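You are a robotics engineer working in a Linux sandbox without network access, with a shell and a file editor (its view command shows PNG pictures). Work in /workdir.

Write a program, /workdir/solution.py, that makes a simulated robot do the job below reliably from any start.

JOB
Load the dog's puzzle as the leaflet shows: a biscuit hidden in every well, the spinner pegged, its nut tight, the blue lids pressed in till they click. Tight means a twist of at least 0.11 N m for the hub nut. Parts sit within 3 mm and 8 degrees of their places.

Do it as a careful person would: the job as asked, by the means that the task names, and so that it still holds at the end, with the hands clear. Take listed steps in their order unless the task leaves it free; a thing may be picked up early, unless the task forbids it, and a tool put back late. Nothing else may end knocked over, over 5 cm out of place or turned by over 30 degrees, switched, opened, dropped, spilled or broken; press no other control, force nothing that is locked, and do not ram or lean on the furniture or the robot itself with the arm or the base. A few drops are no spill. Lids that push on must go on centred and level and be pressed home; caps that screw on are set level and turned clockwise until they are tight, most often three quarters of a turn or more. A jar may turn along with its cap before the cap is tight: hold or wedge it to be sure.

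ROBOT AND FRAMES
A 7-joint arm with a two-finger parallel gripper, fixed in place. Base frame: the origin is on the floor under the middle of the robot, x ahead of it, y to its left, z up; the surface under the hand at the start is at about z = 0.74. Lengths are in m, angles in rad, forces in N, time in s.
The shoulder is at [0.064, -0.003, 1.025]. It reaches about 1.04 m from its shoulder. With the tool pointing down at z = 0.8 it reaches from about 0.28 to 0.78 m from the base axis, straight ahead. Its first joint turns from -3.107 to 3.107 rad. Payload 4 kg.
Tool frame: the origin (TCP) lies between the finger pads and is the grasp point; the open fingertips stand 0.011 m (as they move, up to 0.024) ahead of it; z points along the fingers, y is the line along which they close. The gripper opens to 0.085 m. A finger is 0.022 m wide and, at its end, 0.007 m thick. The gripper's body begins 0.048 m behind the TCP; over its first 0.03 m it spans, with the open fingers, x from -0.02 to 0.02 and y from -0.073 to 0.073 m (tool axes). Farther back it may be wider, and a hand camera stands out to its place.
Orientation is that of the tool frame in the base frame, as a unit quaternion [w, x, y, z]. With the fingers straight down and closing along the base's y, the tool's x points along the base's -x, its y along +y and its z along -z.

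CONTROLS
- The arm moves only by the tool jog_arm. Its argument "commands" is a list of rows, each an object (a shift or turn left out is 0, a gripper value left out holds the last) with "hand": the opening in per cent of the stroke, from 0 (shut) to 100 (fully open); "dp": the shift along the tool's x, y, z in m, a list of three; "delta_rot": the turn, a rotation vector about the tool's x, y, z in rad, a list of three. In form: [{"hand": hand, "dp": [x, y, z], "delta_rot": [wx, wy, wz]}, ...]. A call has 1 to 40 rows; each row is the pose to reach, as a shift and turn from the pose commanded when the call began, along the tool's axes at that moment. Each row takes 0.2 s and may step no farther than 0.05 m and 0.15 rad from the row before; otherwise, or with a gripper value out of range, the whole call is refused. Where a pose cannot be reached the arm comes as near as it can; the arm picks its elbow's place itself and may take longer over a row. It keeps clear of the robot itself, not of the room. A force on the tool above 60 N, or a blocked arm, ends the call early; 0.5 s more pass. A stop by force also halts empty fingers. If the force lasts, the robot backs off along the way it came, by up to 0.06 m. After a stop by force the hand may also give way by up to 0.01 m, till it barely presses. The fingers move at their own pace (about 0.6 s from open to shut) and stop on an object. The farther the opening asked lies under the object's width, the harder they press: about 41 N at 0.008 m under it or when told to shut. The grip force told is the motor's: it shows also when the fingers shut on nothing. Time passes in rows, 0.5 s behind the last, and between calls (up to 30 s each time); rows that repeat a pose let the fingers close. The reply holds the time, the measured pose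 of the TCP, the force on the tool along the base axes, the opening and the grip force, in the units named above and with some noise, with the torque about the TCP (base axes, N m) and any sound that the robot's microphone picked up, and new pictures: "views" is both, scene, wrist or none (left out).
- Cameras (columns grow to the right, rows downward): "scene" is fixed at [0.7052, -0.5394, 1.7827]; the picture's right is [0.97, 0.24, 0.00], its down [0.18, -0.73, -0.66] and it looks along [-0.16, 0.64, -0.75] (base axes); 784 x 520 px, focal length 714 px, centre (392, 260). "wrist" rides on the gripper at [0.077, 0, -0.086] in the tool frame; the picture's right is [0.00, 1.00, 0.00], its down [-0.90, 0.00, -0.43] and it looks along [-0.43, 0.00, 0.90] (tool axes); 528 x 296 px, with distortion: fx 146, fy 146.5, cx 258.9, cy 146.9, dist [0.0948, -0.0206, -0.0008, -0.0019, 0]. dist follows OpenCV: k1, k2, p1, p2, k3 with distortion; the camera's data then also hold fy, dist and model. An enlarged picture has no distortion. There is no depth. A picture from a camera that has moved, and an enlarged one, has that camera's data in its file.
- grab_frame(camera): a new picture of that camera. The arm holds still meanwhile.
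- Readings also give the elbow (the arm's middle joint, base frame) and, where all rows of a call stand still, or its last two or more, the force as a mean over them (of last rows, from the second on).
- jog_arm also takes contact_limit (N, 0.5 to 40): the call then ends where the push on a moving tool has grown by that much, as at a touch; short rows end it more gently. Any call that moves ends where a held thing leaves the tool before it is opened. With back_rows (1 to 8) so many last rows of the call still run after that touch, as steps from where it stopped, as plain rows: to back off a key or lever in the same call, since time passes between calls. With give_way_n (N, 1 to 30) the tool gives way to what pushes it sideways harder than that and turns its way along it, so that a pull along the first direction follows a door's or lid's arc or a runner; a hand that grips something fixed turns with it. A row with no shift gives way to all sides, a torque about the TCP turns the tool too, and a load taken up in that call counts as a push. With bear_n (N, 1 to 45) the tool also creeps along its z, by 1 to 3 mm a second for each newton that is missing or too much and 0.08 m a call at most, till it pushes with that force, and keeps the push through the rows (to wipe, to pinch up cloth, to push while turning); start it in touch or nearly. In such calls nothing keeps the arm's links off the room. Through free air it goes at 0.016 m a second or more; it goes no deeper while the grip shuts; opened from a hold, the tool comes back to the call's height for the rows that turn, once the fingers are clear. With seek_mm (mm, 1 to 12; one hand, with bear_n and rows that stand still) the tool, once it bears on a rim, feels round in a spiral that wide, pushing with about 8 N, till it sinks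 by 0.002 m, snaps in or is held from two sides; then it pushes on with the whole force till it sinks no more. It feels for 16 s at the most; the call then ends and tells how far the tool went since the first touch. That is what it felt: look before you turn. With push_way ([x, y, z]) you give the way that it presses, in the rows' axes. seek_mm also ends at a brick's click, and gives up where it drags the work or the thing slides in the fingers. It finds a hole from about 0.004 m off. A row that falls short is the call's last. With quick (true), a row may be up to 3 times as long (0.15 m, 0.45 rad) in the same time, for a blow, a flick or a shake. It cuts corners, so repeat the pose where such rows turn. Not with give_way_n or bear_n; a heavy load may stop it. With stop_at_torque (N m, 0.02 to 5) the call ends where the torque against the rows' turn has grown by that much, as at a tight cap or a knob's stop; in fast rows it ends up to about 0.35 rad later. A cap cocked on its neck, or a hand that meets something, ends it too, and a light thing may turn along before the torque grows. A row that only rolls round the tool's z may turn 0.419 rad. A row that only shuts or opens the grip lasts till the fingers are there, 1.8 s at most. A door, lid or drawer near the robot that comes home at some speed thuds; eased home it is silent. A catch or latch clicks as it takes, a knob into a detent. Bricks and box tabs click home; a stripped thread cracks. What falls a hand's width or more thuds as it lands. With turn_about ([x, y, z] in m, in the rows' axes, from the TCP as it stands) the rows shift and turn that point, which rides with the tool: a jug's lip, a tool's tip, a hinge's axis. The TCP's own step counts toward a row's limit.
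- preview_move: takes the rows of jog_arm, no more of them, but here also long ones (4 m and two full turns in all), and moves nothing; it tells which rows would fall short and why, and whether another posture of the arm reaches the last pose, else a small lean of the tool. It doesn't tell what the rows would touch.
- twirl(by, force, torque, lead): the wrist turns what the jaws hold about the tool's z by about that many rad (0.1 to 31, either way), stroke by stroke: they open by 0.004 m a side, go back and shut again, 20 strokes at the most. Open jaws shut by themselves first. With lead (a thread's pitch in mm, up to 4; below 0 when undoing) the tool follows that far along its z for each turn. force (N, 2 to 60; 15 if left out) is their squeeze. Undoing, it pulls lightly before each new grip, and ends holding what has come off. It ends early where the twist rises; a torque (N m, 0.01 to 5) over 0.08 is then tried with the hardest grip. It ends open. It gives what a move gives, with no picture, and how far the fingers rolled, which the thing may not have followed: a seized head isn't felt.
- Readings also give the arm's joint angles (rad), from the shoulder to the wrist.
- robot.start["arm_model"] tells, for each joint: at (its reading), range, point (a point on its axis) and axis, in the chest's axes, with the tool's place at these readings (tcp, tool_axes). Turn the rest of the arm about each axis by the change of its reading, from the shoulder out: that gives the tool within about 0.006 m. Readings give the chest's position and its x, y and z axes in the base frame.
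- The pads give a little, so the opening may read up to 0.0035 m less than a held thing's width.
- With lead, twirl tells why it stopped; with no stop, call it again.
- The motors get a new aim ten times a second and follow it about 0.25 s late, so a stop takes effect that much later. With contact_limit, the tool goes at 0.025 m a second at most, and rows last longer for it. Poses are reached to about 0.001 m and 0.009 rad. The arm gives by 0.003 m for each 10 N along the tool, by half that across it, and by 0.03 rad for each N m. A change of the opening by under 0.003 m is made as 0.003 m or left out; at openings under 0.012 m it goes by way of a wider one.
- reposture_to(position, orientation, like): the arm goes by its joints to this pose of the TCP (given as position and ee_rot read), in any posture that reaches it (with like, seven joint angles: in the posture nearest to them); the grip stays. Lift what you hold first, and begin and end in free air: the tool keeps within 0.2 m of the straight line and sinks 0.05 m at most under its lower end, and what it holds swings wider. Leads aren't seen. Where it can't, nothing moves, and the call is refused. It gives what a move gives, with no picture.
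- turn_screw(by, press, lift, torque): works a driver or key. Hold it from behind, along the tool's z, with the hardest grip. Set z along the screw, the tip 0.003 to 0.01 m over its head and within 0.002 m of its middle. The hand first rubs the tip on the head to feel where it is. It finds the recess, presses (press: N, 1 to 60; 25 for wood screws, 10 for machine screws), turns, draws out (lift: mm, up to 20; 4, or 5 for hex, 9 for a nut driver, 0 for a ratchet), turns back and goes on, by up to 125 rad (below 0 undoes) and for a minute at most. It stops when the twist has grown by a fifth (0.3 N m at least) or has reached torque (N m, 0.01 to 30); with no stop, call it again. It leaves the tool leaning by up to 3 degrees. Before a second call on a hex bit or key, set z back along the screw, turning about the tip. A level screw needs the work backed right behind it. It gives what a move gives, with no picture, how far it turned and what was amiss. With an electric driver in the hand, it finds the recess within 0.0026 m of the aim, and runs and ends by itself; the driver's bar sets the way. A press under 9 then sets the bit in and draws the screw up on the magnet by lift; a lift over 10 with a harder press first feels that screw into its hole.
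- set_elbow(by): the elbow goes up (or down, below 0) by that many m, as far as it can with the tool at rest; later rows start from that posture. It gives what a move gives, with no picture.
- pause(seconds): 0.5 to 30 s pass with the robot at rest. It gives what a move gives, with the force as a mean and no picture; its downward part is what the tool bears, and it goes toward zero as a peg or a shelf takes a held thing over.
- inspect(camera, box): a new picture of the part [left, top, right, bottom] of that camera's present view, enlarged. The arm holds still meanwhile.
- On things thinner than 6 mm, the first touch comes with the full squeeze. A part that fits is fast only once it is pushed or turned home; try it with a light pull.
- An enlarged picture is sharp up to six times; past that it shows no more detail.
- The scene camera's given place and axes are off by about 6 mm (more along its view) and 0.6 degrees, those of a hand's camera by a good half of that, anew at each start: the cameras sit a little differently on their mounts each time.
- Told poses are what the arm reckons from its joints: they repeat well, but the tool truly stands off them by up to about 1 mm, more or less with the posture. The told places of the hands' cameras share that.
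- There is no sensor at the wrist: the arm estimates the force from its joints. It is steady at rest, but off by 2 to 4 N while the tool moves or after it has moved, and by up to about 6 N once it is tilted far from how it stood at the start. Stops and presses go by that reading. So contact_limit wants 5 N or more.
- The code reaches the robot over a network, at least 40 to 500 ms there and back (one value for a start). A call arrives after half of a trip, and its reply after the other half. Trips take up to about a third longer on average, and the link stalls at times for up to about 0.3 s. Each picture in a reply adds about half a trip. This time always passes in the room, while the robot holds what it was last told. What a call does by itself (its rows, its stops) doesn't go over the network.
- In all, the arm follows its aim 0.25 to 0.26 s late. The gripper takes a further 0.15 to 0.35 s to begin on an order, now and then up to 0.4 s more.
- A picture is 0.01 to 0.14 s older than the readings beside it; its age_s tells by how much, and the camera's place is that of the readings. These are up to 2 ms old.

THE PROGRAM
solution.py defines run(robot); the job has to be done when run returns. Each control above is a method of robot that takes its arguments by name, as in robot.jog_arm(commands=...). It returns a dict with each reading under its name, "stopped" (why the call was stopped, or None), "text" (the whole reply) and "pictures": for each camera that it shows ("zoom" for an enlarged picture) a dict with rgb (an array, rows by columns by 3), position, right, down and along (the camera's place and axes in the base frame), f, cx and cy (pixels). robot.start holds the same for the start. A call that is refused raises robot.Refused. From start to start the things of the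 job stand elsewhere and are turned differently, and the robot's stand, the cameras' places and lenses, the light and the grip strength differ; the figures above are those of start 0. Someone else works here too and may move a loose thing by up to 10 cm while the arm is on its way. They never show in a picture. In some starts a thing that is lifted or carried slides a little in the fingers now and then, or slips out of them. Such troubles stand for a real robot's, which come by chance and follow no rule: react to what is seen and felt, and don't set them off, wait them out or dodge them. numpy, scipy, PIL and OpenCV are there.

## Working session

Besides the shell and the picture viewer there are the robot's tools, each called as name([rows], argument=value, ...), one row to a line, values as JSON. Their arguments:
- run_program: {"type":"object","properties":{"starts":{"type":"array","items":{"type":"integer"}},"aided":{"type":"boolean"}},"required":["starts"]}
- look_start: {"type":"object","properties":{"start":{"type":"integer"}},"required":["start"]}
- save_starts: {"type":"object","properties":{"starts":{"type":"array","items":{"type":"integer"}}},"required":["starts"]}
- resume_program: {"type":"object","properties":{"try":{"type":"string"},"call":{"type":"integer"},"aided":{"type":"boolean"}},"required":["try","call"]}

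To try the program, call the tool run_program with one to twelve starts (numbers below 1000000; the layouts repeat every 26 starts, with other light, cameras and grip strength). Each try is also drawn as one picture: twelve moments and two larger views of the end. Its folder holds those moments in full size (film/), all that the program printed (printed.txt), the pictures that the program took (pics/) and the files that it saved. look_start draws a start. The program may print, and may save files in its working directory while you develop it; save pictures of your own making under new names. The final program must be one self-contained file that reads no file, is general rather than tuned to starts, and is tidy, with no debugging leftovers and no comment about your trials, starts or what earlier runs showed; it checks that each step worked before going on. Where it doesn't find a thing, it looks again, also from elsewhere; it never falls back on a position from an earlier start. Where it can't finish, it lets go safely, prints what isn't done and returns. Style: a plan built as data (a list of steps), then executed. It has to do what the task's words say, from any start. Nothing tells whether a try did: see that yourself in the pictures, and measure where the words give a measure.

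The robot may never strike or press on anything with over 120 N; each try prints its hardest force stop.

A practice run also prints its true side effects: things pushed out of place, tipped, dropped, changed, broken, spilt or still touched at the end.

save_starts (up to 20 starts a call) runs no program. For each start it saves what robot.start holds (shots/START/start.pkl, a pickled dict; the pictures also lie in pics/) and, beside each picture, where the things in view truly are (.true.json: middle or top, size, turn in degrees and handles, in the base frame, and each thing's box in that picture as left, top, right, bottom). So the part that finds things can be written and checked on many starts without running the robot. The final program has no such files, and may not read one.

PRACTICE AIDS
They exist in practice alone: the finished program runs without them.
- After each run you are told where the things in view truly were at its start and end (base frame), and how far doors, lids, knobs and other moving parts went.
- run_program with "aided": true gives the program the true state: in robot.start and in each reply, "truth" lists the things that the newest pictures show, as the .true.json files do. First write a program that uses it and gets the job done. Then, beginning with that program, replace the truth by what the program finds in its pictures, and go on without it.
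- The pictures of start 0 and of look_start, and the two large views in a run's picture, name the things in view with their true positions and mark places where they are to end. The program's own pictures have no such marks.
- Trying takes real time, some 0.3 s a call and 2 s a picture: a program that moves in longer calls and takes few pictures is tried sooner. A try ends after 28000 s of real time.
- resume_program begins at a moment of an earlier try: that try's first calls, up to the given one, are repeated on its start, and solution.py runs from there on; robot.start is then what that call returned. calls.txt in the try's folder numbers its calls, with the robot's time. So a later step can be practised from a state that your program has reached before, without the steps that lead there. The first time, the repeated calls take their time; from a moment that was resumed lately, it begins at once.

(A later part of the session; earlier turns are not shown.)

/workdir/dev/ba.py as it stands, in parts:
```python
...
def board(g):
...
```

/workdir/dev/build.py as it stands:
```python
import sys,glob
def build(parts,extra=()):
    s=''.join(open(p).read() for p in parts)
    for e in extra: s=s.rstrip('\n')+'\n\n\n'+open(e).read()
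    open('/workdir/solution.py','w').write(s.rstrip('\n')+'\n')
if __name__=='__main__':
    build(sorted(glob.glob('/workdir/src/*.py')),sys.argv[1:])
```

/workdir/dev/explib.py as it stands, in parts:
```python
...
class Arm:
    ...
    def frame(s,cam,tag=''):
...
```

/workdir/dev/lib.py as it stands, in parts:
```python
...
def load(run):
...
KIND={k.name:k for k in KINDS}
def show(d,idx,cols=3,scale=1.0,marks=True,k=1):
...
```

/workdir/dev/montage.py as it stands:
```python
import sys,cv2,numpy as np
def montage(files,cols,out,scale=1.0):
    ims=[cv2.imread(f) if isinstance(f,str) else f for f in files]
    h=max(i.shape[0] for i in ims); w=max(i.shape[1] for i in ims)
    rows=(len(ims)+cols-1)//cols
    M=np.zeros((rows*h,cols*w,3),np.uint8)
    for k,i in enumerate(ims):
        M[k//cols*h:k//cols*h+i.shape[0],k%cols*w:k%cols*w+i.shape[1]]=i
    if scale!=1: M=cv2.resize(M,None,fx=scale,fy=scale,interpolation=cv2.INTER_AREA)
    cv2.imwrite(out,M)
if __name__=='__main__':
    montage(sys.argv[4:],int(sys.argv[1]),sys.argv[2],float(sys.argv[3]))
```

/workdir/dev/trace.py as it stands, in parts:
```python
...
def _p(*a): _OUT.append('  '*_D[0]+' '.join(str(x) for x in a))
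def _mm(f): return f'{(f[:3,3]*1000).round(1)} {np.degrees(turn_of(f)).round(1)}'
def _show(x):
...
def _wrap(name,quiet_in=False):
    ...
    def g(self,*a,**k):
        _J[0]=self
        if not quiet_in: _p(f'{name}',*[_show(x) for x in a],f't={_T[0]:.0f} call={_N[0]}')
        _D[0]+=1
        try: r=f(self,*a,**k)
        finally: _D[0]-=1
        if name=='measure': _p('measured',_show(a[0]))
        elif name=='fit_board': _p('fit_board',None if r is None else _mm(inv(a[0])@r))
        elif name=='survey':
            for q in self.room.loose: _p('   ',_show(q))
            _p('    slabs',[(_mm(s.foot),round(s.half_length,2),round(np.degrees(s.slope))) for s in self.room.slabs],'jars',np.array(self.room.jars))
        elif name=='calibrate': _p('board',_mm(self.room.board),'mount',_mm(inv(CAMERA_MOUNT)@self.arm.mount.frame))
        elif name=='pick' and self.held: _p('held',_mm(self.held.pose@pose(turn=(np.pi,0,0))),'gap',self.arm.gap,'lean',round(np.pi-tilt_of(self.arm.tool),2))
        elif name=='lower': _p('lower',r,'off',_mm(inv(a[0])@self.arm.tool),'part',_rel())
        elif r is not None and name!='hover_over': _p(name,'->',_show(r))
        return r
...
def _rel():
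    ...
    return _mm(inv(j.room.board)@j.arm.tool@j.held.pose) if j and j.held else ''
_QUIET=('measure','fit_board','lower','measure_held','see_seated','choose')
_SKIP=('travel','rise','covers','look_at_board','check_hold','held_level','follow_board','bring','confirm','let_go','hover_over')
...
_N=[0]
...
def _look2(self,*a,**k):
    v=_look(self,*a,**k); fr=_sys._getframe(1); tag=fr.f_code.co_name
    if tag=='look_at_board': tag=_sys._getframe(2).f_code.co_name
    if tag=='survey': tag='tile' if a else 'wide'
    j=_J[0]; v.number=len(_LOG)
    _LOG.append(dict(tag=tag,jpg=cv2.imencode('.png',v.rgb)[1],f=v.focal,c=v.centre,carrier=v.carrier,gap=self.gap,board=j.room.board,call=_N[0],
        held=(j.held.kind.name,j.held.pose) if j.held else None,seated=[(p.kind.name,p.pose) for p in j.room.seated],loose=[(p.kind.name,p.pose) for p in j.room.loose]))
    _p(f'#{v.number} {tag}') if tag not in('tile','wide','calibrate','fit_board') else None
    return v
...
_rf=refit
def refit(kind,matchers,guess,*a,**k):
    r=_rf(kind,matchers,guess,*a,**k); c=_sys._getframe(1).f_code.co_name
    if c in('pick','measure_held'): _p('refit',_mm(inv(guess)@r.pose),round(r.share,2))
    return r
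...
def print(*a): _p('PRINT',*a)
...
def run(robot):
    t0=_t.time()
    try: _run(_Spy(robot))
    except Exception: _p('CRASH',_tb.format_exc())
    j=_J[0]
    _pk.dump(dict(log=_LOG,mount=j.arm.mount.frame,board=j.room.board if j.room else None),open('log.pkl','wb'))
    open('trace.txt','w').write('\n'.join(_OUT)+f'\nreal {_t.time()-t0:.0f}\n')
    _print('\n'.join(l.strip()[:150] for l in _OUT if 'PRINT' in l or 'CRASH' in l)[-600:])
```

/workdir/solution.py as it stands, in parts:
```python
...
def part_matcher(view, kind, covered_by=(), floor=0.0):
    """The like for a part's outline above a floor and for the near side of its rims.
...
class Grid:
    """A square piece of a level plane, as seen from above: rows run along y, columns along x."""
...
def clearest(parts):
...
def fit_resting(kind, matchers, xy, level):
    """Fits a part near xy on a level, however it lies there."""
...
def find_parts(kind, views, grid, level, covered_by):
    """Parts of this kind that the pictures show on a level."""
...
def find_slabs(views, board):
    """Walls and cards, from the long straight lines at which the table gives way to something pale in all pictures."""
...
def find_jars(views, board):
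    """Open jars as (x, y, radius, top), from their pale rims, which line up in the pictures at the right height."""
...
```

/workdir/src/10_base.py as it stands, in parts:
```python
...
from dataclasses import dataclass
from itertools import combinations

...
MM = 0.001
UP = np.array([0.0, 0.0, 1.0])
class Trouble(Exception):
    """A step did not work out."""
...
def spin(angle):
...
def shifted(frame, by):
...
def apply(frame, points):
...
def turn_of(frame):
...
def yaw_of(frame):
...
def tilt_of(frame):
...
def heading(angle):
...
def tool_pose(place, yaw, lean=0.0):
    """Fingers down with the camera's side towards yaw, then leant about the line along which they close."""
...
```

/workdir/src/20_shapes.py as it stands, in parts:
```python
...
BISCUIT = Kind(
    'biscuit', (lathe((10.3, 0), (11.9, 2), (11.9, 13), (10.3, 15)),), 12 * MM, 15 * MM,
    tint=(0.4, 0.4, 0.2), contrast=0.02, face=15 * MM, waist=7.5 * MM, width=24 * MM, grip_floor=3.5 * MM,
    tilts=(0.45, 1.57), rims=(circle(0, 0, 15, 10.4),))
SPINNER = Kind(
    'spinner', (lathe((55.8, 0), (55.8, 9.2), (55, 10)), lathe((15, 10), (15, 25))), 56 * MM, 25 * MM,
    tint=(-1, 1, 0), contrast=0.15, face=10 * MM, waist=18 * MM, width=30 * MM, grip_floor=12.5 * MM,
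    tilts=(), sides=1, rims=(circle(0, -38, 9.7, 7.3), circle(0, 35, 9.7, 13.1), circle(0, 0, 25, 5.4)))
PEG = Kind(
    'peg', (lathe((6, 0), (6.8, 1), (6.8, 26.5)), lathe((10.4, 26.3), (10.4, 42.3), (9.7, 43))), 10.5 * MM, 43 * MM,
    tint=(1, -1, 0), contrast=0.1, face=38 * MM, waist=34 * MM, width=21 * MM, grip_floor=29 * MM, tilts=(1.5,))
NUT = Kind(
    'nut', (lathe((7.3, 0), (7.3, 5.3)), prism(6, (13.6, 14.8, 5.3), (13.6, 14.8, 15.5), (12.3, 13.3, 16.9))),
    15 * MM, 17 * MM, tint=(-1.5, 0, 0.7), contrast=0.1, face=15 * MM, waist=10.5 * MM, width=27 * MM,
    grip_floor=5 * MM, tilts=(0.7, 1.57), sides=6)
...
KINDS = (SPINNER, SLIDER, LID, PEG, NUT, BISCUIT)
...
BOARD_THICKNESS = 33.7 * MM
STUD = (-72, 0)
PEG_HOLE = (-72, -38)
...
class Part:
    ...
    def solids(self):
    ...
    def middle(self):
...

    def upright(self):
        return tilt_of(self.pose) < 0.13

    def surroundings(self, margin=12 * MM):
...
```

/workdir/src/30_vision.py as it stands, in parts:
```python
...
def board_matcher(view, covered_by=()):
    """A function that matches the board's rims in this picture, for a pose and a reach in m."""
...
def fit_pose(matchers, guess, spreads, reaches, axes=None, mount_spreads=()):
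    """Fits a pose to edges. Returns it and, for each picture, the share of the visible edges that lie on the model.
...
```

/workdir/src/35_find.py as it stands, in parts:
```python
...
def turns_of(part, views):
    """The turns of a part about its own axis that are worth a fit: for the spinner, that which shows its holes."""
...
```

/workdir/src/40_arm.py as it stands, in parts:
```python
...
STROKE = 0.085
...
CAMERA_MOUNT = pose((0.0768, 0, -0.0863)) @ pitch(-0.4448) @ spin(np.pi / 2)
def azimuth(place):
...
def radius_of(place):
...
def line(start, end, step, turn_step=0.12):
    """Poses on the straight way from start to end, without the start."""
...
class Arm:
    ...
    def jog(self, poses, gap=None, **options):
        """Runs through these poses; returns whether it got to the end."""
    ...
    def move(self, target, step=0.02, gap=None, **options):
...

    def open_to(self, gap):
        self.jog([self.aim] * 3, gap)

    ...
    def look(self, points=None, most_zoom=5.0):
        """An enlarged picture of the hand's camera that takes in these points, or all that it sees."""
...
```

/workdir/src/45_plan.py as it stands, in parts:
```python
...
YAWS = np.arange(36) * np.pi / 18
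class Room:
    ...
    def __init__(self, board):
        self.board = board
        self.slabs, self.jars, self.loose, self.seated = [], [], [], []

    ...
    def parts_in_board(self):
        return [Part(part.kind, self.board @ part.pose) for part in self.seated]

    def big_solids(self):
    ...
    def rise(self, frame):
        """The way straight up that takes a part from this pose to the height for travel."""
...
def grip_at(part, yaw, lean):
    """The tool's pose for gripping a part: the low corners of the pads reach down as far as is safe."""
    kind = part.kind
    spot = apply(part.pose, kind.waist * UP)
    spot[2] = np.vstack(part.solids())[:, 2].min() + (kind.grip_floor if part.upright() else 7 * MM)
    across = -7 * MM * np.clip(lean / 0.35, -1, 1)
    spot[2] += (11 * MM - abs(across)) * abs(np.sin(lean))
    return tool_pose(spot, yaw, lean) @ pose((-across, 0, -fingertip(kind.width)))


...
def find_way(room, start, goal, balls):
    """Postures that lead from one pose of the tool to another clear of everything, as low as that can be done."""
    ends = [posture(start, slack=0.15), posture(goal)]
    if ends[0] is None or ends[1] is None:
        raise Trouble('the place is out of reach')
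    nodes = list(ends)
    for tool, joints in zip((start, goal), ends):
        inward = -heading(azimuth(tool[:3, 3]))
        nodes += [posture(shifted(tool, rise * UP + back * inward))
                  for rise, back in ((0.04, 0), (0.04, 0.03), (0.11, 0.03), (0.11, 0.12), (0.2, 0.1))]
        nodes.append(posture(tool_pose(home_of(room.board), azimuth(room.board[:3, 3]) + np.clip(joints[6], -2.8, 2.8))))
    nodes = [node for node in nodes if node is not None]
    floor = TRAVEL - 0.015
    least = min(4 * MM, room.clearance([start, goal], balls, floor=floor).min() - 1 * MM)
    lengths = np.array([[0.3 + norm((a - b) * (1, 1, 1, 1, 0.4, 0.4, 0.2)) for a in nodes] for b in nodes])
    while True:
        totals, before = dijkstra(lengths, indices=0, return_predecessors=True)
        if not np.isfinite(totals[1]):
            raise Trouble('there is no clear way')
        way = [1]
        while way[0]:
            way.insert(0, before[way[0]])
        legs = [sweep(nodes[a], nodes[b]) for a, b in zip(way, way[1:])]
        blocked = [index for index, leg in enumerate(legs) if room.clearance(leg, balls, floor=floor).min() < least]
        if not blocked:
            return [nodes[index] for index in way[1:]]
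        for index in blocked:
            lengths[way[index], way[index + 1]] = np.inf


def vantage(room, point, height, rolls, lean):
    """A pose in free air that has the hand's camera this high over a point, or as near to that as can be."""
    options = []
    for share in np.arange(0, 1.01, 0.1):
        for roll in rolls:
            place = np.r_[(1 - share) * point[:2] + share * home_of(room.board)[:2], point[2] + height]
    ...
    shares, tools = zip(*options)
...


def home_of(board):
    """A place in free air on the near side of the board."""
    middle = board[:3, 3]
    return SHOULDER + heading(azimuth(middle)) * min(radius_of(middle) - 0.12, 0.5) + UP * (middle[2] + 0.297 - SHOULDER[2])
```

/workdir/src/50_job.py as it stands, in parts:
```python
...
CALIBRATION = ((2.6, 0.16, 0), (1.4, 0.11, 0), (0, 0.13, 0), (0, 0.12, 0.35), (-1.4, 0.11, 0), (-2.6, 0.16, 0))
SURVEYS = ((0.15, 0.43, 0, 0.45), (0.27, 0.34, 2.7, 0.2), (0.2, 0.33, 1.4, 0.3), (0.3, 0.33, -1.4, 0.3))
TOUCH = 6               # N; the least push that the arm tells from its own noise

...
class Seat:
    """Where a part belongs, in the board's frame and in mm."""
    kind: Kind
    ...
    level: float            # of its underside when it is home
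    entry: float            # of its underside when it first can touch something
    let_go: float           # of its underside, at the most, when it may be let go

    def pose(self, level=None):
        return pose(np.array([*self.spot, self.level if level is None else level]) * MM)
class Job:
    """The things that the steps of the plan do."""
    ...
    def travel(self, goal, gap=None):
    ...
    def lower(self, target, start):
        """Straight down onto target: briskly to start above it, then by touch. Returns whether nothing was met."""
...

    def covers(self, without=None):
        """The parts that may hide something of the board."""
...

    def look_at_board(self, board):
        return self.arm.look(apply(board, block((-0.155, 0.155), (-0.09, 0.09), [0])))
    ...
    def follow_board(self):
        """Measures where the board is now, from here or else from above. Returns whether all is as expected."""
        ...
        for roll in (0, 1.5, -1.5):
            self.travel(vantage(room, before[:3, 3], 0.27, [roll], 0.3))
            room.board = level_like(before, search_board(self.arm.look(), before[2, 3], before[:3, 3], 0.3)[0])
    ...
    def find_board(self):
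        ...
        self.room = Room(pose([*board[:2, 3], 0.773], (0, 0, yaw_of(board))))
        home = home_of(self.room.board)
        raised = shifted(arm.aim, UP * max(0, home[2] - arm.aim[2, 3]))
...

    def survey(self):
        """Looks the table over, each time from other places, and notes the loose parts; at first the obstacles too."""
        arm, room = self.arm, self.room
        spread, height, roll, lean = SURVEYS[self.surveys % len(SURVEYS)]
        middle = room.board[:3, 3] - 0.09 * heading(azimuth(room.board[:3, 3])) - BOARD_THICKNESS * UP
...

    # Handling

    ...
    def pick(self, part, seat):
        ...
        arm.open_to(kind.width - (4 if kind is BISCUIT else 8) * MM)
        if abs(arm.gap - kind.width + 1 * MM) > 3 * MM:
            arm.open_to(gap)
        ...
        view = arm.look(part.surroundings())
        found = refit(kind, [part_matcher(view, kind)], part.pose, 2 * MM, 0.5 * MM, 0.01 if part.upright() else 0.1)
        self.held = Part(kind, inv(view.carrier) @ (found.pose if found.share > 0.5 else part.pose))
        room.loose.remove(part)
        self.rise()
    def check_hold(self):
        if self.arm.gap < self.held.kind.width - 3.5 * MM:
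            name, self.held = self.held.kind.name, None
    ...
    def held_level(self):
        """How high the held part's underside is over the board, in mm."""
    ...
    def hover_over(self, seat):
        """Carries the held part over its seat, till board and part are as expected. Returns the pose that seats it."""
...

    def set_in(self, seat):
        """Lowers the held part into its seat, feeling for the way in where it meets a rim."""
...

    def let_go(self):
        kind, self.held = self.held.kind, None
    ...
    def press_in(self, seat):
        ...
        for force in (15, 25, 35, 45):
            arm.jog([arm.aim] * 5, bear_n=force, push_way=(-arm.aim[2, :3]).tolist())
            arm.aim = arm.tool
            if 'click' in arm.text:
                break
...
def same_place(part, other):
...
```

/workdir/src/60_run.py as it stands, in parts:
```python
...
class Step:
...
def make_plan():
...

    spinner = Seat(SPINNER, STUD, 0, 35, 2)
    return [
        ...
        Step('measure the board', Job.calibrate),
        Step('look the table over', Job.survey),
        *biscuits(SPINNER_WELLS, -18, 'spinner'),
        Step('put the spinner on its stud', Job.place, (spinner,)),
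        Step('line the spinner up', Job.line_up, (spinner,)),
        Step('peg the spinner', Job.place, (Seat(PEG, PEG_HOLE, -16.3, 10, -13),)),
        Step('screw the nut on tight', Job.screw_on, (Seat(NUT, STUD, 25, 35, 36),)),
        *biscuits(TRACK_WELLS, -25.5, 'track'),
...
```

```bash
cd /workdir; python - <<'EOF'
p='/workdir/src/45_plan.py'; s=open(p).read()
old=s[s.index("def vantage("):]
new='''def vantage(room, point, height, yaws, lean):
    """A pose in free air that has the hand's camera this high over a point, or as near to that as can be."""
    options = []
    for share in np.arange(0, 1.01, 0.1):
        place = np.r_[(1 - share) * point[:2] + share * room.home[:2], point[2] + height]
        for yaw in yaws:
            tool = tool_pose(place, yaw, lean)
            options.append((share, shifted(tool, place - (tool @ CAMERA_MOUNT)[:3, 3])))
    shares, tools = zip(*options)
    costs = room.costs(tools, STROKE, 0 * UP) + 3 * np.array(shares)
    return tools[costs.argmin()]


'''
s=s.replace(old,new)
s=s.replace('''        self.board = board
        self.slabs''','''        middle = board[:3, 3]
        outward = heading(azimuth(middle))
        self.board = board
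        self.place = board if board[:3, 1] @ outward > 0 else board @ spin(np.pi)       # y points away from the robot
        self.home = middle - max(0.12, radius_of(middle) - 0.5) * outward + 0.297 * UP  # in free air
        self.slabs''')
s=s.replace("tool_pose(home_of(room.board), azimuth(room.board[:3, 3]) + np.clip(joints[6], -2.8, 2.8))","tool_pose(room.home, azimuth(room.home) + np.clip(joints[6], -2.8, 2.8))")
open(p,'w').write(s)

p='/workdir/src/40_arm.py'; s=open(p).read()
s=s.replace('''    def open_to(self''','''    def bear(self, force, poses=()):
        """Goes down till it pushes with this force, and runs through the poses while it does."""
        self.jog([*poses] or [self.aim] * 2, bear_n=force, push_way=(-self.aim[2, :3]).tolist())
        self.aim = shifted(self.aim, UP * (self.tool - self.aim)[2, 3])

    def open_to(self''')
open(p,'w').write(s)

p='/workdir/src/50_job.py'; s=open(p).read()
s=s.replace("SURVEYS = ((0.15, 0.43, 0, 0.45), (0.27, 0.34, 2.7, 0.2), (0.2, 0.33, 1.4, 0.3), (0.3, 0.33, -1.4, 0.3))",
"""# The camera's places (along the table, across it), its height, the hand's turns to choose from, and its lean.
SURVEYS = ((((-0.17, -0.24), (0, -0.16), (0.17, -0.24)), 0.43, (0,), 0.45),
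           (((0.26, -0.06), (0, -0.12), (-0.26, -0.06)), 0.36, (-2.4, 2.4, np.pi), 0.25),
           (((-0.27, -0.14), (0, -0.25), (0.27, -0.14)), 0.36, (0,), 0.45))""")
s=s.replace("TOUCH = 6 ","TOUCH = 7 ")
s=s.replace("vantage(room, before[:3, 3], 0.27, [roll], 0.3)","vantage(room, before[:3, 3] - 0.05 * room.place[:3, 1], 0.27, [azimuth(before[:3, 3]) + roll], 0.4)")
s=s.replace("home = home_of(self.room.board)","home = self.room.home")
old=s[s.index("        spread, height, roll, lean = SURVEYS"):s.index("    # Handling")]
new='''        spots, height, turns, lean = SURVEYS[self.surveys % len(SURVEYS)]
        yaws = yaw_of(room.place) + np.pi / 2 + np.array(turns)
        wides, tiles = [], []
        for spot in spots:
            self.travel(vantage(room, apply(room.place, (*spot, -BOARD_THICKNESS)), height, yaws, lean), 0)
            wides.append(arm.look())
            for u, v in ((-1, -1), (-1, 1), (1, -1), (1, 1)):
                rays = [(-0.04 * u, -0.04 * v - 0.35, 1), (1.08 * u, 0.6 * v - 0.35, 1)]
                tiles.append(arm.look(apply(arm.tool @ CAMERA_MOUNT, rays)))
        if not self.surveys:
            room.slabs, room.jars = find_slabs(wides, room.board), find_jars(wides, room.board)
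        grid = Grid(room.place[:3, 3], 0.56, 2 * MM)
        for kind in KINDS:
            for part in find_parts(kind, tiles, grid, room.table, room.big_solids() + self.covers(), self.surveys > 0):
                if not any(same_place(part, other) for other in room.loose + self.ruled_out):
                    room.loose.append(part)
        self.surveys += 1

    def measure(self, part, views):
        """Takes one more close look at a loose part and updates it."""
        views.append(self.arm.look(part.surroundings(0.02)))
        if len(views) == 1:
            found = fit_resting(part.kind, views, part.middle()[:2], max(part.bottom(), self.room.table))
        else:
            found = refit(part, views, 2 * MM, 2 * MM, 0.002 if part.upright() else 0.1)
        if found.share < 0.6:
            self.room.loose.remove(part)
            self.ruled_out.append(part)
            raise Trouble(f'there is no {part.kind.name} where it was seen')
        part.pose, part.share = found.pose, found.share

    def measure_held(self):
        """Looks at the part in the fingers. Returns whether it sits there as it did."""
        arm, held = self.arm, self.held
        view = arm.look(held.moved(arm.tool).surroundings())
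        expected = held.moved(view.carrier)
        found = refit(expected, [view], 2 * MM, 2 * MM, 0.03)
        if found.share < 0.75:
            guesses = [held.moved(view.carrier @ pose((0, 0, slide), (0, tip, 0))) for slide in (0, 5 * MM) for tip in (0, -0.2, 0.2)]
            found = clearest([found] + [refit(turned, [view], 5 * MM, 5 * MM, 0.2)
                                        for guess in guesses for turned in turns_of(guess, [view])])
        slip = inv(expected.pose) @ found.pose
        if found.share < 0.4 or (norm(slip[:3, 3]) < 1.5 * MM and tilt_of(slip) < 0.05):
            return True
        self.held = found.moved(inv(view.carrier))
        return False

    def see_seated(self, seat):
        """The part in this seat as it looks from here, or else from above, in the board's frame."""
        room, kind = self.room, seat.kind
        for overhead in (True,) if kind is SPINNER else (False, True):
            if overhead:
                self.travel(vantage(room, (room.board @ seat.pose(0))[:3, 3], 0.19, YAWS[::3], 0.15))
                self.follow_board()
            expected = Part(kind, room.board @ seat.pose())
            views = [self.arm.look(expected.surroundings(0.02))]
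            floor = room.board[2, 3] + (9.5 if kind is PEG else -0.5) * MM
            matcher = top_matcher if kind is BISCUIT else partial(part_matcher, floor=floor)
            found = clearest(refit(turned, views, 2 * MM, 2 * MM, 0.02, matcher) for turned in turns_of(expected, views))
            if found.share > 0.55 and norm((found.pose - expected.pose)[:3, 3]) < 3.5 * MM:
                return found.moved(inv(room.board))
        return None

'''
s=s.replace(old,new)
old=s[s.index("    def covers("):s.index("    def look_at_board")]
new='''    def covers(self):
        """The parts that may hide something of the board."""
        parts = [part for part in self.room.parts_in_board() if part.kind is not BISCUIT]
        parts += [self.held.moved(self.arm.tool)] if self.held else []
        return [solid for part in parts for solid in part.solids()]

'''
s=s.replace(old,new)
s=s.replace('''        found = refit(kind, [part_matcher(view, kind)], part.pose, 2 * MM, 0.5 * MM, 0.01 if part.upright() else 0.1)
        self.held = Part(kind, inv(view.carrier) @ (found.pose if found.share > 0.5 else part.pose))
''','''        found = refit(part, [view], 2 * MM, 0.5 * MM, 0.005 if part.upright() else 0.1)
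        self.held = (found if found.share > 0.5 else part).moved(inv(view.carrier))
''')
s=s.replace("self.held.kind.width - 3.5 * MM","self.held.kind.width - 6 * MM")
old=s[s.index("    def set_in("):s.index("    def let_go(")]
new='''    def steer(self, target):
        """Comes down the last millimetres to target, making up sideways for what the joints fall short by."""
        arm = self.arm
        if not arm.move(shifted(target, 4 * MM * UP), 3 * MM, contact_limit=2 * TOUCH):
            return
        for height in np.arange(3.5, -0.1, -0.5) * MM:
            miss = shifted(target, height * UP)[:3, 3] - arm.tool[:3, 3]
            if norm(miss[:2]) < 0.15 * MM and height < 3 * MM:
                return
            arm.jog([shifted(arm.aim, (*miss[:2], target[2, 3] + height - arm.aim[2, 3]))] * 2)

    def feel_in(self, seat):
        """Bears down lightly and, while the part stays on a rim, rubs it round in growing circles."""
        arm = self.arm
        arm.bear(8)
        for radius in (0.7, 1.1, 1.5, 1.9, 2.3):
            if self.held_level() <= seat.let_go:
                return
            arm.bear(8, [shifted(arm.aim, radius * MM * heading(a)) for a in np.arange(11) * np.pi / 5] + [arm.aim] * 2)

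    def set_in(self, seat):
        """Lowers the held part into its seat."""
        for _ in range(4):
            tool = self.hover_over(seat)
            if seat.kind is BISCUIT:
                self.lower(shifted(tool, UP * (seat.let_go - 2 - seat.level) * MM), 6 * MM)
            else:
                self.steer(shifted(tool, UP * (seat.entry + 2 - seat.level) * MM))
                self.feel_in(seat)
            self.check_hold()
            if self.held_level() <= seat.let_go:
                return
            self.rise()
        raise Trouble(f'the {seat.kind.name} does not go in')

'''
s=s.replace(old,new)
s=s.replace('''            arm.jog([arm.aim] * 5, bear_n=force, push_way=(-arm.aim[2, :3]).tolist())
            arm.aim = arm.tool
''','''            arm.bear(force)
''')
open(p,'w').write(s)
p='/workdir/src/20_shapes.py'; s=open(p).read()
s=s.replace('''    def upright(self):''','''    def bottom(self):
        return np.vstack(self.solids())[:, 2].min()

    def moved(self, by):
        return Part(self.kind, by @ self.pose, self.share)

    def upright(self):''')
open(p,'w').write(s)
p='/workdir/src/45_plan.py'; s=open(p).read()
s=s.replace("np.vstack(part.solids())[:, 2].min()","part.bottom()").replace("[Part(part.kind, self.board @ part.pose) for part in self.seated]","[part.moved(self.board) for part in self.seated]")
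open(p,'w').write(s)
p='/workdir/src/10_base.py'; s=open(p).read()
s=s.replace("from itertools","from functools import partial\nfrom itertools"); open(p,'w').write(s)
p='/workdir/src/60_run.py'; s=open(p).read()
s=s.replace("Seat(SPINNER, STUD, 0, 35, 2)","Seat(SPINNER, STUD, 0, 26, 2)").replace("SPINNER_WELLS, -18,","SPINNER_WELLS, -17.5,"); open(p,'w').write(s)
p='/workdir/dev/trace.py'; s=open(p).read()
s=s.replace("""def refit(kind,matchers,guess,*a,**k):
    r=_rf(kind,matchers,guess,*a,**k); c=_sys._getframe(1).f_code.co_name
    if c in('pick','measure_held'): _p('refit',_mm(inv(guess)@r.pose),round(r.share,2))""","""def refit(guess,*a,**k):
    r=_rf(guess,*a,**k); c=_sys._getframe(1).f_code.co_name
    if c in('pick','measure_held') or (c=='<genexpr>' and _sys._getframe(3).f_code.co_name=='see_seated'): _p('refit',_mm(inv(guess.pose)@r.pose),round(r.share,2))""")
s=s.replace("        elif name=='lower':","        elif name=='steer': _p('steered',_rel(),'calls',_N[0]-n0)\n        elif name=='lower':").replace("        _D[0]+=1\n","        _D[0]+=1; n0=_N[0]\n")
s=s.replace("_QUIET=('measure',","_QUIET=('steer','feel_in','measure',")
s=s.replace("            for q in self.room.loose: _p('   ',_show(q))","            for q in self.room.loose:\n                if q not in old: _p('   ',_show(q))").replace("        _J[0]=self\n","        _J[0]=self; old=list(self.room.loose) if self.room else []\n")
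s=s.replace("            _p('    slabs'","            if self.surveys==1: _p('    slabs'")
s=s.replace("[-600:])","[-300:])")
open(p,'w').write(s)
EOF
python dev/build.py dev/trace.py; python -m pyflakes solution.py 2>&1 | head
```

```text
python3.13: No module named pyflakes
```

run_program(starts=[15], aided=true)

```text
start 15: the program ran to its end; ended at 417 s after 250 calls; force stops 0; side effects: none; picture: runs/014_start15/film.png
truly, at the start (base frame, m): dog puzzle board middle [0.496, 0.377, 0.774], turned -46.0 degrees; dog biscuit middle [0.3, 0.435, 0.747], turned 131.0 degrees; dog biscuit middle [0.285, 0.562, 0.753], turned -32.0 degrees; dog biscuit middle [0.211, 0.307, 0.747], turned -122.0 degrees; dog biscuit middle [0.28, 0.227, 0.747], turned 148.0 degrees; dog biscuit middle [0.093, 0.536, 0.747], turned 158.0 degrees; dog biscuit middle [0.357, 0.625, 0.747], turned 147.0 degrees; dog biscuit middle [0.123, 0.418, 0.747], turned -116.0 degrees; spinner lid middle [0.704, 0.196, 0.752], turned -123.0 degrees; lock peg middle [0.577, 0.174, 0.761], turned -96.0 degrees; square slider middle [0.533, 0.115, 0.755], turned -58.0 degrees; square slider middle [0.301, 0.305, 0.755], turned 144.0 degrees; hub nut middle [0.402, 0.284, 0.748], turned -106.0 degrees; pop lid middle [0.435, 0.082, 0.755], turned 15.0 degrees; pop lid middle [0.474, 0.205, 0.755], turned 65.0 degrees; pop lid middle [0.62, 0.059, 0.755], turned 33.0 degrees
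truly, at the end (base frame, m): dog puzzle board middle [0.496, 0.377, 0.774], turned -46.0 degrees; dog biscuit middle [0.3, 0.435, 0.747], turned 131.0 degrees; dog biscuit middle [0.285, 0.562, 0.753], turned -32.0 degrees; dog biscuit middle [0.093, 0.536, 0.747], turned 158.0 degrees; dog biscuit middle [0.357, 0.625, 0.747], turned 147.0 degrees; dog biscuit middle [0.123, 0.418, 0.747], turned -116.0 degrees; spinner lid middle [0.447, 0.429, 0.787], turned -47.0 degrees; lock peg middle [0.42, 0.403, 0.779], turned -72.0 degrees; square slider middle [0.533, 0.115, 0.755], turned -58.0 degrees; square slider middle [0.301, 0.305, 0.755], turned 144.0 degrees; hub nut middle [0.403, 0.283, 0.748], turned -106.0 degrees; pop lid middle [0.435, 0.082, 0.755], turned 15.0 degrees; pop lid middle [0.474, 0.205, 0.755], turned 65.0 degrees; pop lid middle [0.62, 0.059, 0.755], turned 33.0 degrees; serving slate middle [0.24, 0.512, 0.743], turned -43.0 degrees; leaflet middle [0.596, 0.59, 0.873], turned -41.0 degrees
lose on the nut
PRINT screw the nut on tight: the fingers did not close on the nut
PRINT screw the nut on tight: the fingers did not close on the nut
PRINT Not done: screw the nut on tight; put a biscuit into track well 1; put a biscuit into track well 2; cover track well 1 with a slider; cover trac
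```

```bash
cd /workdir; grep -v -E '#[0-9]+ (measure|pick|see_seated)|measured|choose|^ *pick |measure_held -> True' runs/014_start15/trace.txt | cut -c1-300 | head -190
```

```text
find_board t=0 call=0
calibrate t=5 call=3
  #5 shares [0.958 0.96  0.992 0.997 0.998 0.973]
board [496.6 376.4 774. ] [  0.    0.  -46.2] mount [-4.1  2.2 -5.5] [-0.   0.  -0.3]
survey t=37 call=21
    <spinner [706.2 196.3 740.4] [  -0.2    0.1 -122.3] 0.51>
    <slider [300.9 303.6 741. ] [-0.   0.  54.5] 0.75>
    <slider [534.8 113.5 741.1] [ 0.   0.  32.5] 0.74>
    <blue lid [622.8  58.2 740.1] [-0. -0.  0.] 0.69>
    <blue lid [474.4 204.1 740.6] [-0. -0. -0.] 0.74>
    <blue lid [435.9  80.7 741. ] [-0.  0.  0.] 0.84>
    <blue lid [714.7  29.5 740.5] [ 0. -0. -0.] 0.43>
    <blue lid [774.6 -31.3 740.1] [ 0. -0. -0.] 0.48>
    <peg [578.6 174.  740.6] [-0. -0.  0.] 0.82>
    <nut [402.5 283.4 739.7] [-0.  0. 15.] 0.85>
    <nut [430.5  82.6 740.7] [-0.  -0.   5.4] 0.47>
    <nut [423.8 683.1 740.4] [ 0.  -0.   8.5] 0.50>
    <biscuit [284.2 561.4 743.4] [0. 0. 0.] 0.67>
    <biscuit [356.4 624.6 737.2] [ 0.  0. -0.] 0.69>
    <biscuit [123.2 415.7 738.5] [ 0.  0. -0.] 0.73>
    <biscuit [300.2 433.8 737.5] [ 0.  0. -0.] 0.79>
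    <biscuit [ 93.4 534.6 738.8] [ 0.  0. -0.] 0.70>
    <biscuit [212.1 303.9 740.7] [ 0. -0. -0.] 0.85>
    <biscuit [280.2 226.  738.1] [-0. -0.  0.] 0.74>
    slabs [('[194.3 663.8 740.3] [  0.   0. -45.]', 0.48, 90), ('[577.8 481.1 740.3] [  -0.   -0. -133.]', 0.17, 82)] jars [[0.845 0.046 0.036 0.861]
 [0.782 0.112 0.036 0.857]]
place biscuit@(-107, 0) t=58 call=42
    lower True off [-0.7 -0.1 -0.3] [0.3 0.  0.3] part 
    refit [ 0.1 -0.1  0.2] [ 0. -0. -0.] 0.99
  held [ 0.6  0.2 27.9] [-0.1  0.2 59.8] gap 0.0239 lean 0.0
  set_in biscuit@(-107, 0) t=91 call=55
      refit [-0.1 -0.3 -0.3] [-0.5 -0.2  0. ] 0.99
      #25 shares [0.96]
    fit_board [-0.3  1.1  0. ] [-0.  -0.   0.1]
    lower True off [-0.1  0.3  0.5] [-0.1  0.  -0. ] part [-106.6    0.2   -1.5] [ 0.  -0.1 80. ]
    refit [-0.6  0.2  2. ] [-0.5 -0.6 -0. ] 0.87
  see_seated -> <biscuit [-107.6    0.2  -15.5] [-0.5 -0.6 -0. ] 0.87>
place biscuit@(-37, 0) t=106 call=64
    lower True off [-0.2  0.2  0.4] [ 0.2 -0.2  0. ] part 
    refit [0.1 0.2 0. ] [ 0. -0.  0.] 0.97
  held [ 0.3  0.2 27.3] [ 0.   0.2 50.1] gap 0.0235 lean 0.0
  set_in biscuit@(-37, 0) t=129 call=77
      refit [-0.1 -0.3 -0.2] [-0.6 -0.2  0. ] 0.91
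      #31 shares [0.986]
    fit_board [ 0.3 -0.7  0. ] [-0.  0.  0.]
    lower True off [0.1 0.6 0.1] [-0.2  0.1  0.2] part [-36.7   0.6  -1.1] [ 0.2 -0.2 89.8]
    refit [0.3 1.1 1.5] [-0.4 -0.4 -0. ] 1.0
  see_seated -> <biscuit [-36.7   1.1 -16. ] [-0.4 -0.4 -0. ] 1.00>
place spinner@(-72, 0) t=144 call=86
    lower True off [-0.2  0.1  0.2] [-0.1 -0.2 -0.1] part 
    refit [0.  0.1 0. ] [-0.  -0.  -0.2] 0.89
  held [ 0.4 -0.1 36. ] [  0.4   0.  123.7] gap 0.0292 lean 0.0
  set_in spinner@(-72, 0) t=168 call=99
      refit [ 0.6 -0.2 -0.5] [-0.7 -0.3  2. ] 0.8
      #37 shares [0.976]
    fit_board [-0.2  0.3  0. ] [ 0.  -0.  -0.1]
    steered [-71.9   0.1  28.3] [ 0.   0.  -0.1] calls 9
      ! 113 jog_arm {'bear_n': 8} F [0.9, -1.0, 5.8] gap 0.0292 [-72.    0.4  25.5] [-0.1  0.  -0.1] 
      ! 114 jog_arm {'bear_n': 8} F [0.8, -1.2, 7.5] gap 0.0292 [-72.    0.5  25.5] [-0.1  0.  -0.1] 
      ! 115 jog_arm {'bear_n': 8} F [1.4, -0.7, 7.4] gap 0.0292 [-72.2   0.8  25.6] [0.2 0.1 0. ] 
      ! 116 jog_arm {'bear_n': 8} F [1.8, -0.4, 6.7] gap 0.0292 [-72.2   0.9  25.6] [0.2 0.1 0. ] 
      ! 117 jog_arm {'bear_n': 8} F [1.9, -1.0, 6.8] gap 0.0292 [-72.2   1.   25.6] [0. 0. 0.] 
      ! 118 jog_arm {'bear_n': 8} F [2.0, -0.6, 7.0] gap 0.0292 [-72.1   1.1  25.6] [0.2 0.1 0. ] 
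      refit [ 0.7 -0.3 -0.4] [-0.9 -0.3  2.4] 0.84
      #39 shares [0.995]
    fit_board [ 0.  -0.1  0. ] [ 0. -0.  0.]
    steered [-72.1  -0.   31.2] [ 0.  0. -0.] calls 3
      ! 127 jog_arm {'bear_n': 8} F [2.4, -0.9, 0.3] gap 0.0292 [-72.1   0.4  24.2] [ 0.  0. -0.] 
      ! 128 jog_arm {'bear_n': 8} F [3.7, 0.0, -0.1] gap 0.0292 [-71.3  -0.2   0.1] [ 0.  0. -0.] 
      #40 shares [0.811]
    fit_board [ 0.1 -0.   0. ] [ 0. -0.  0.]
    refit [ 0.4  0.3 -0.7] [ 0.2  0.2 -0.7] 0.98
  see_seated -> <spinner [-71.6   0.3  -0.7] [0.2 0.2 1.6] 0.98>
line_up spinner@(-72, 0) t=223 call=134
  lower True off [ 0.2 -0.2  0.3] [ 0.1  0.  -0.2] part 
      #42 shares [0.954]
    fit_board [ 0.1 -0.2  0. ] [ 0. -0. -0.]
    refit [ 0.2  0.4 -0.4] [0.2 0.2 2.1] 0.98
  see_seated -> <spinner [-71.8   0.4  -0.4] [ 0.2  0.2 -0.4] 0.98>
place peg@(-72, -38) t=245 call=147
    lower True off [ 0.1  0.  -0.2] [ 0.  -0.1 -0.1] part 
    refit [ 0.1 -0.2  0.1] [ 0.1 -0.1 -0. ] 0.98
  held [-0.1  0.2 53.5] [ 0.1  0.2 20.1] gap 0.0208 lean 0.0
  set_in peg@(-72, -38) t=267 call=160
      refit [-0.3 -0.2 -0.5] [-0. -0. -0.] 1.0
      #48 shares [0.959]
    fit_board [0.  0.1 0. ] [ 0. -0. -0.]
    steered [-71.9 -37.8  13.8] [-0.  -0.1 69.8] calls 5
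      ! 170 jog_arm {'bear_n': 8} F [2.7, -0.1, 0.8] gap 0.0208 [-71.8 -37.2   7.6] [-0.  -0.1 69.8] 
      ! 171 jog_arm {'bear_n': 8} F [2.1, -2.6, 7.5] gap 0.0208 [-72.5 -37.5  -1.3] [-0.  -0.1 69.8] 
      ! 172 jog_arm {'bear_n': 8} F [2.2, -2.9, 7.9] gap 0.0208 [-72.3 -37.8  -1.6] [-0.  -0.1 69.8] 
      ! 173 jog_arm {'bear_n': 8} F [3.4, -0.6, 1.9] gap 0.0208 [-72.2 -38.  -12.5] [-0.  -0.1 69.8] 
      ! 174 jog_arm {'bear_n': 8} F [1.5, -2.1, 7.1] gap 0.0208 [-72.2 -38.  -16.5] [ 0.2 -0.1 69.8] 
    refit [-0.1  0.8  0.7] [ 0.1 -0.3  0. ] 0.92
  see_seated -> <peg [-72.1 -37.2 -15.6] [ 0.1 -0.3  0. ] 0.92>
screw_on nut@(-72, 0) t=298 call=177
    lower True off [0.  0.3 0.3] [-0.1 -0.  -0.1] part 
PRINT screw the nut on tight: the fingers did not close on the nut
recover t=317 call=189
screw_on nut@(-72, 0) t=320 call=190
    lower True off [-0.2 -0.  -0.3] [-0.1 -0.  -0.1] part 
PRINT screw the nut on tight: the fingers did not close on the nut
recover t=336 call=201
screw_on nut@(-72, 0) t=340 call=202
    lower True off [ 0.  -0.3 -0.1] [-0.1 -0.   0.1] part 
PRINT screw the nut on tight: the fingers did not close on the nut
recover t=356 call=213
screw_on nut@(-72, 0) t=359 call=214
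    lower True off [-0.4  0.  -0.2] [-0.1 -0.  -0.1] part 
PRINT screw the nut on tight: the fingers did not close on the nut
recover t=375 call=225
screw_on nut@(-72, 0) t=378 call=226
    lower True off [-0.3 -0.2  0.6] [-0.2 -0.2  0. ] part 
PRINT screw the nut on tight: the fingers did not close on the nut
recover t=394 call=237
screw_on nut@(-72, 0) t=397 call=238
    lower True off [ 0.3 -0.7  0.4] [-0.1 -0.1 -0.2] part 
PRINT screw the nut on tight: the fingers did not close on the nut
recover t=413 call=249
PRINT Not done: screw the nut on tight; put a biscuit into track well 1; put a biscuit into track well 2; cover track well 1 with a slider; cover track well 2 with a slider; put a biscuit into lid well 1; put a biscuit into lid well 2; put a biscuit into lid well 3; press blue lid 1 in; press blue l
real 385
```

```bash
cd /workdir/dev; python - <<'EOF'
exec(open('lib.py').read())
d=load('014'); L=d['log']
print([(i,l['tag'],l['gap']) for i,l in enumerate(L) if i>48])
for i in (25,31,37,39,40,42,48):
    l=L[i]; v=l['view']; cov=[s for n,p in l['seated'] if n!='biscuit' for s in Part(KIND[n],l['board']@p).solids()]
    if l['held']: cov+=Part(KIND[l['held'][0]],v.carrier@l['held'][1]).solids()
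    B=L[21]['board']
    a,s=fit_pose([board_matcher(v,cov)],B,(0.005,0.005,1e-5,1e-5,1e-5,0.05),np.array([4,2,1,1])*MM)
    b,s2=fit_pose([board_matcher(v,cov)],B,(0.005,0.005,0.002,0.01,0.01,0.05),np.array([4,2,1,1])*MM)
    st=np.array([-0.072,0,0])
    print(i,(apply(inv(B)@a,st)-st)*1000,s,(apply(inv(B)@b,st)-st)*1000,np.degrees(turn_of(inv(B)@b)),s2)
show(d,[6,11,16,50,51,37])
EOF
```

```text
[(49, 'see_seated', 0.0275), (50, 'measure', 0.0397), (51, 'measure', 0.0397), (52, 'measure', 0.0389), (53, 'measure', 0.0389), (54, 'measure', 0.0389), (55, 'measure', 0.0389), (56, 'measure', 0.0389), (57, 'measure', 0.0389), (58, 'measure', 0.0389), (59, 'measure', 0.0389), (60, 'measure', 0.0389), (61, 'measure', 0.0389)]
25 [-0.3026  1.0244  0.    ] [0.96] [-0.3068  1.0194  0.091 ] [-0.0312 -0.0701  0.0682] [0.96]
31 [-0.0076  0.3349  0.0001] [0.9863] [0.0788 0.3621 0.2115] [-0.0572  0.201   0.0943] [0.9863]
37 [-0.166   0.7597  0.0003] [0.9763] [-0.2244  0.7325  0.3405] [-0.0138 -0.0309  0.0054] [0.9953]
39 [-0.1506  0.6009  0.0002] [0.9953] [-0.2012  0.582   0.3151] [-0.0068 -0.0082  0.0132] [0.9952]
40 [-0.0205  0.529   0.0001] [0.8106] [-0.098   0.5171 -0.1823] [ 0.0883 -0.1049  0.0402] [0.8093]
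42 [0.0866 0.378  0.0008] [0.9543] [-0.1152  0.3353  0.0304] [ 0.0692 -0.1319  0.0202] [0.9581]
48 [0.0884 0.5124 0.001 ] [0.9588] [-0.14    0.4888  0.0508] [ 0.0582 -0.1194  0.0318] [0.957]
```

View /workdir/tmp/m.png

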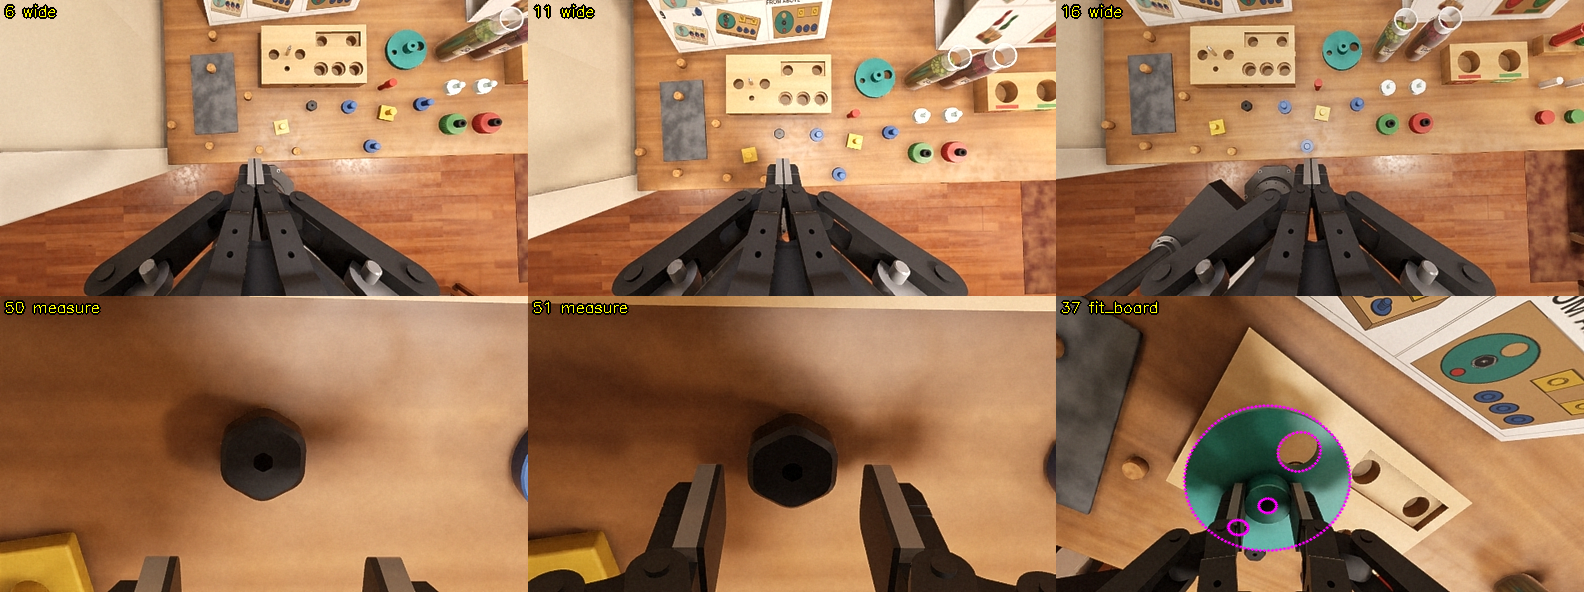

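```bash
cd /workdir; python - <<'EOF'
import json
print([t['size'] for t in json.load(open('/workdir/shots/0/pics/000_scene.true.json'))['things'] if t['name']=='hub nut'])
p='/workdir/src/50_job.py'; s=open(p).read()
old=s[s.index("    def steer("):s.index("    def let_go(")]
new='''    def peck(self, seat, aside):
        """Brings the held part down on its seat's rim, steering by the readings. Returns whether it has dipped in."""
        arm = self.arm
        for height in (2.6, 2.0, 1.5, 1.0, 0.6):
            miss = (self.room.board @ shifted(seat.pose(seat.entry + height), aside) - arm.tool @ self.held.pose)[:3, 3]
            arm.jog([shifted(arm.aim, miss if height > 2 else (*miss[:2], -0.5 * MM))])
        arm.jog(line(arm.aim, shifted(arm.aim, -3.5 * MM * UP), 1 * MM))
        if self.held_level() < seat.entry - 1.5:
            return True
        arm.jog([shifted(arm.aim, 5 * MM * UP)])
        return False

    def push_down(self, seat):
        """Bears lightly on the held part till it is down, with a wiggle wherever it sticks."""
        arm, before = self.arm, np.inf
        for _ in range(10):
            level = self.held_level()
            if level <= seat.let_go:
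                return
            wiggle = [shifted(arm.aim, 1 * MM * heading(a)) for a in np.arange(9) * np.pi / 4] if level > before - 1 else []
            arm.bear(10, wiggle + [arm.aim] * 3)
            before = level

    def set_in(self, seat):
        """Lowers the held part into its seat; one that fits closely feels for the way in, farther and farther out."""
        for _ in range(4):
            tool = self.hover_over(seat)
            if seat.kind is BISCUIT:
                self.lower(shifted(tool, UP * (seat.let_go - 2 - seat.level) * MM), 6 * MM)
            elif self.arm.move(shifted(tool, UP * (seat.entry + 4 - seat.level) * MM), 3 * MM, contact_limit=2 * TOUCH):
                if any(self.peck(seat, seat.play * MM * np.sqrt(k) * heading(2.4 * k)) for k in range(18)):
                    self.push_down(seat)
            self.check_hold()
            if self.held_level() <= seat.let_go:
                return
            self.rise()
        raise Trouble(f'the {seat.kind.name} does not go in')

'''
s=s.replace(old,new)
s=s.replace('''    let_go: float           # of its underside, at the most, when it may be let go
''','''    let_go: float           # of its underside, at the most, when it may be let go
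    play: float = 0.5       # how far it may be off sideways and still go in
''')
s=s.replace("    entry: float            # of its underside when it first can touch something","    entry: float            # of its underside where it meets the rim")
s=s.replace('''        wides, tiles = [], []
        for spot in spots:
            self.travel(vantage(room, apply(room.place, (*spot, -BOARD_THICKNESS)), height, yaws, lean), 0)
            wides.append(arm.look())
''','''        tiles = []
        for spot in spots:
            self.travel(vantage(room, apply(room.place, (*spot, -BOARD_THICKNESS)), height, yaws, lean), 0)
''')
s=s.replace('''        if not self.surveys:
            room.slabs, room.jars = find_slabs(wides, room.board), find_jars(wides, room.board)
''','')
s=s.replace('''    def survey(self):
        """Looks the table over, each time from other places, and notes the loose parts; at first the obstacles too."""''','''    def map_obstacles(self):
        room, views = self.room, []
        for spot in ((0.16, -0.09), (0, -0.05), (-0.16, -0.09)):
            self.travel(vantage(room, apply(room.place, (*spot, 0)), 0.39, [yaw_of(room.place) + np.pi / 2], 0.45), 0)
            views.append(self.arm.look())
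        room.slabs, room.jars = find_slabs(views, room.board), find_jars(views, room.board)

    def survey(self):
        """Looks the table over, each time from other places, and notes the loose parts."""''')
s=s.replace("abs(arm.gap - kind.width + 1 * MM) > 3 * MM","abs(arm.gap - kind.width + 0.5 * MM) > 3 * MM")
open(p,'w').write(s)
p='/workdir/src/20_shapes.py'; s=open(p).read()
s=s.replace("width=27 * MM","width=28.5 * MM"); open(p,'w').write(s)
p='/workdir/src/60_run.py'; s=open(p).read()
s=s.replace("Seat(SPINNER, STUD, 0, 26, 2)","Seat(SPINNER, STUD, 0, 25.5, 2, 0.28)").replace("Seat(PEG, PEG_HOLE, -16.3, 10, -13)","Seat(PEG, PEG_HOLE, -16.3, 9.5, -14.5)")
s=s.replace("        Step('look the table over'","        Step('find the wall, the leaflet and the jars', Job.map_obstacles),\n        Step('look the table over'")
s=s.replace("Seat(NUT, STUD, 25, 35, 36)","Seat(NUT, STUD, 25, 35, 33.5)")
s=s.replace("SPINNER_WELLS, -17.5,","SPINNER_WELLS, -16.5,")
open(p,'w').write(s)
p='/workdir/dev/trace.py'; s=open(p).read()
s=s.replace("        elif name=='steer': _p('steered',_rel(),'calls',_N[0]-n0)\n","        elif name=='peck': _p('peck',(a[1]*1000).round(2)[:2],r,_PK[0])\n")
s=s.replace("_QUIET=('steer','feel_in',","_PK=[0]\n_hl=Job.held_level\ndef _hl2(self): _PK[0]=_rel()+f' F {self.arm.force}'; return _hl(self)\nJob.held_level=_hl2\n_QUIET=('peck','push_down',")
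s=s.replace("            if self.surveys==1: _p('    slabs'","        elif name=='map_obstacles':\n            _p('    slabs'")
s=s.replace("    if tag=='survey': tag='tile' if a else 'wide'\n","    tag={'survey':'tile','map_obstacles':'wide'}.get(tag,tag)\n")
open(p,'w').write(s)
EOF
cat > dev/tr.sh <<'EOF'
#!/bin/bash
# short trace of a run
grep -v -E '#[0-9]+ (measure|pick|see_seated|shares)|measured|choose|^ *pick |measure_held -> True|lower True|^ *refit .* (0\.[89][0-9]*|1\.0)$|fit_board \[|^ *set_in|^    <' /workdir/runs/$1*/trace.txt | cut -c1-${2:-220}
EOF
chmod +x dev/tr.sh; python dev/build.py dev/trace.py
```

```text
[[0.03, 0.03, 0.017]]
```

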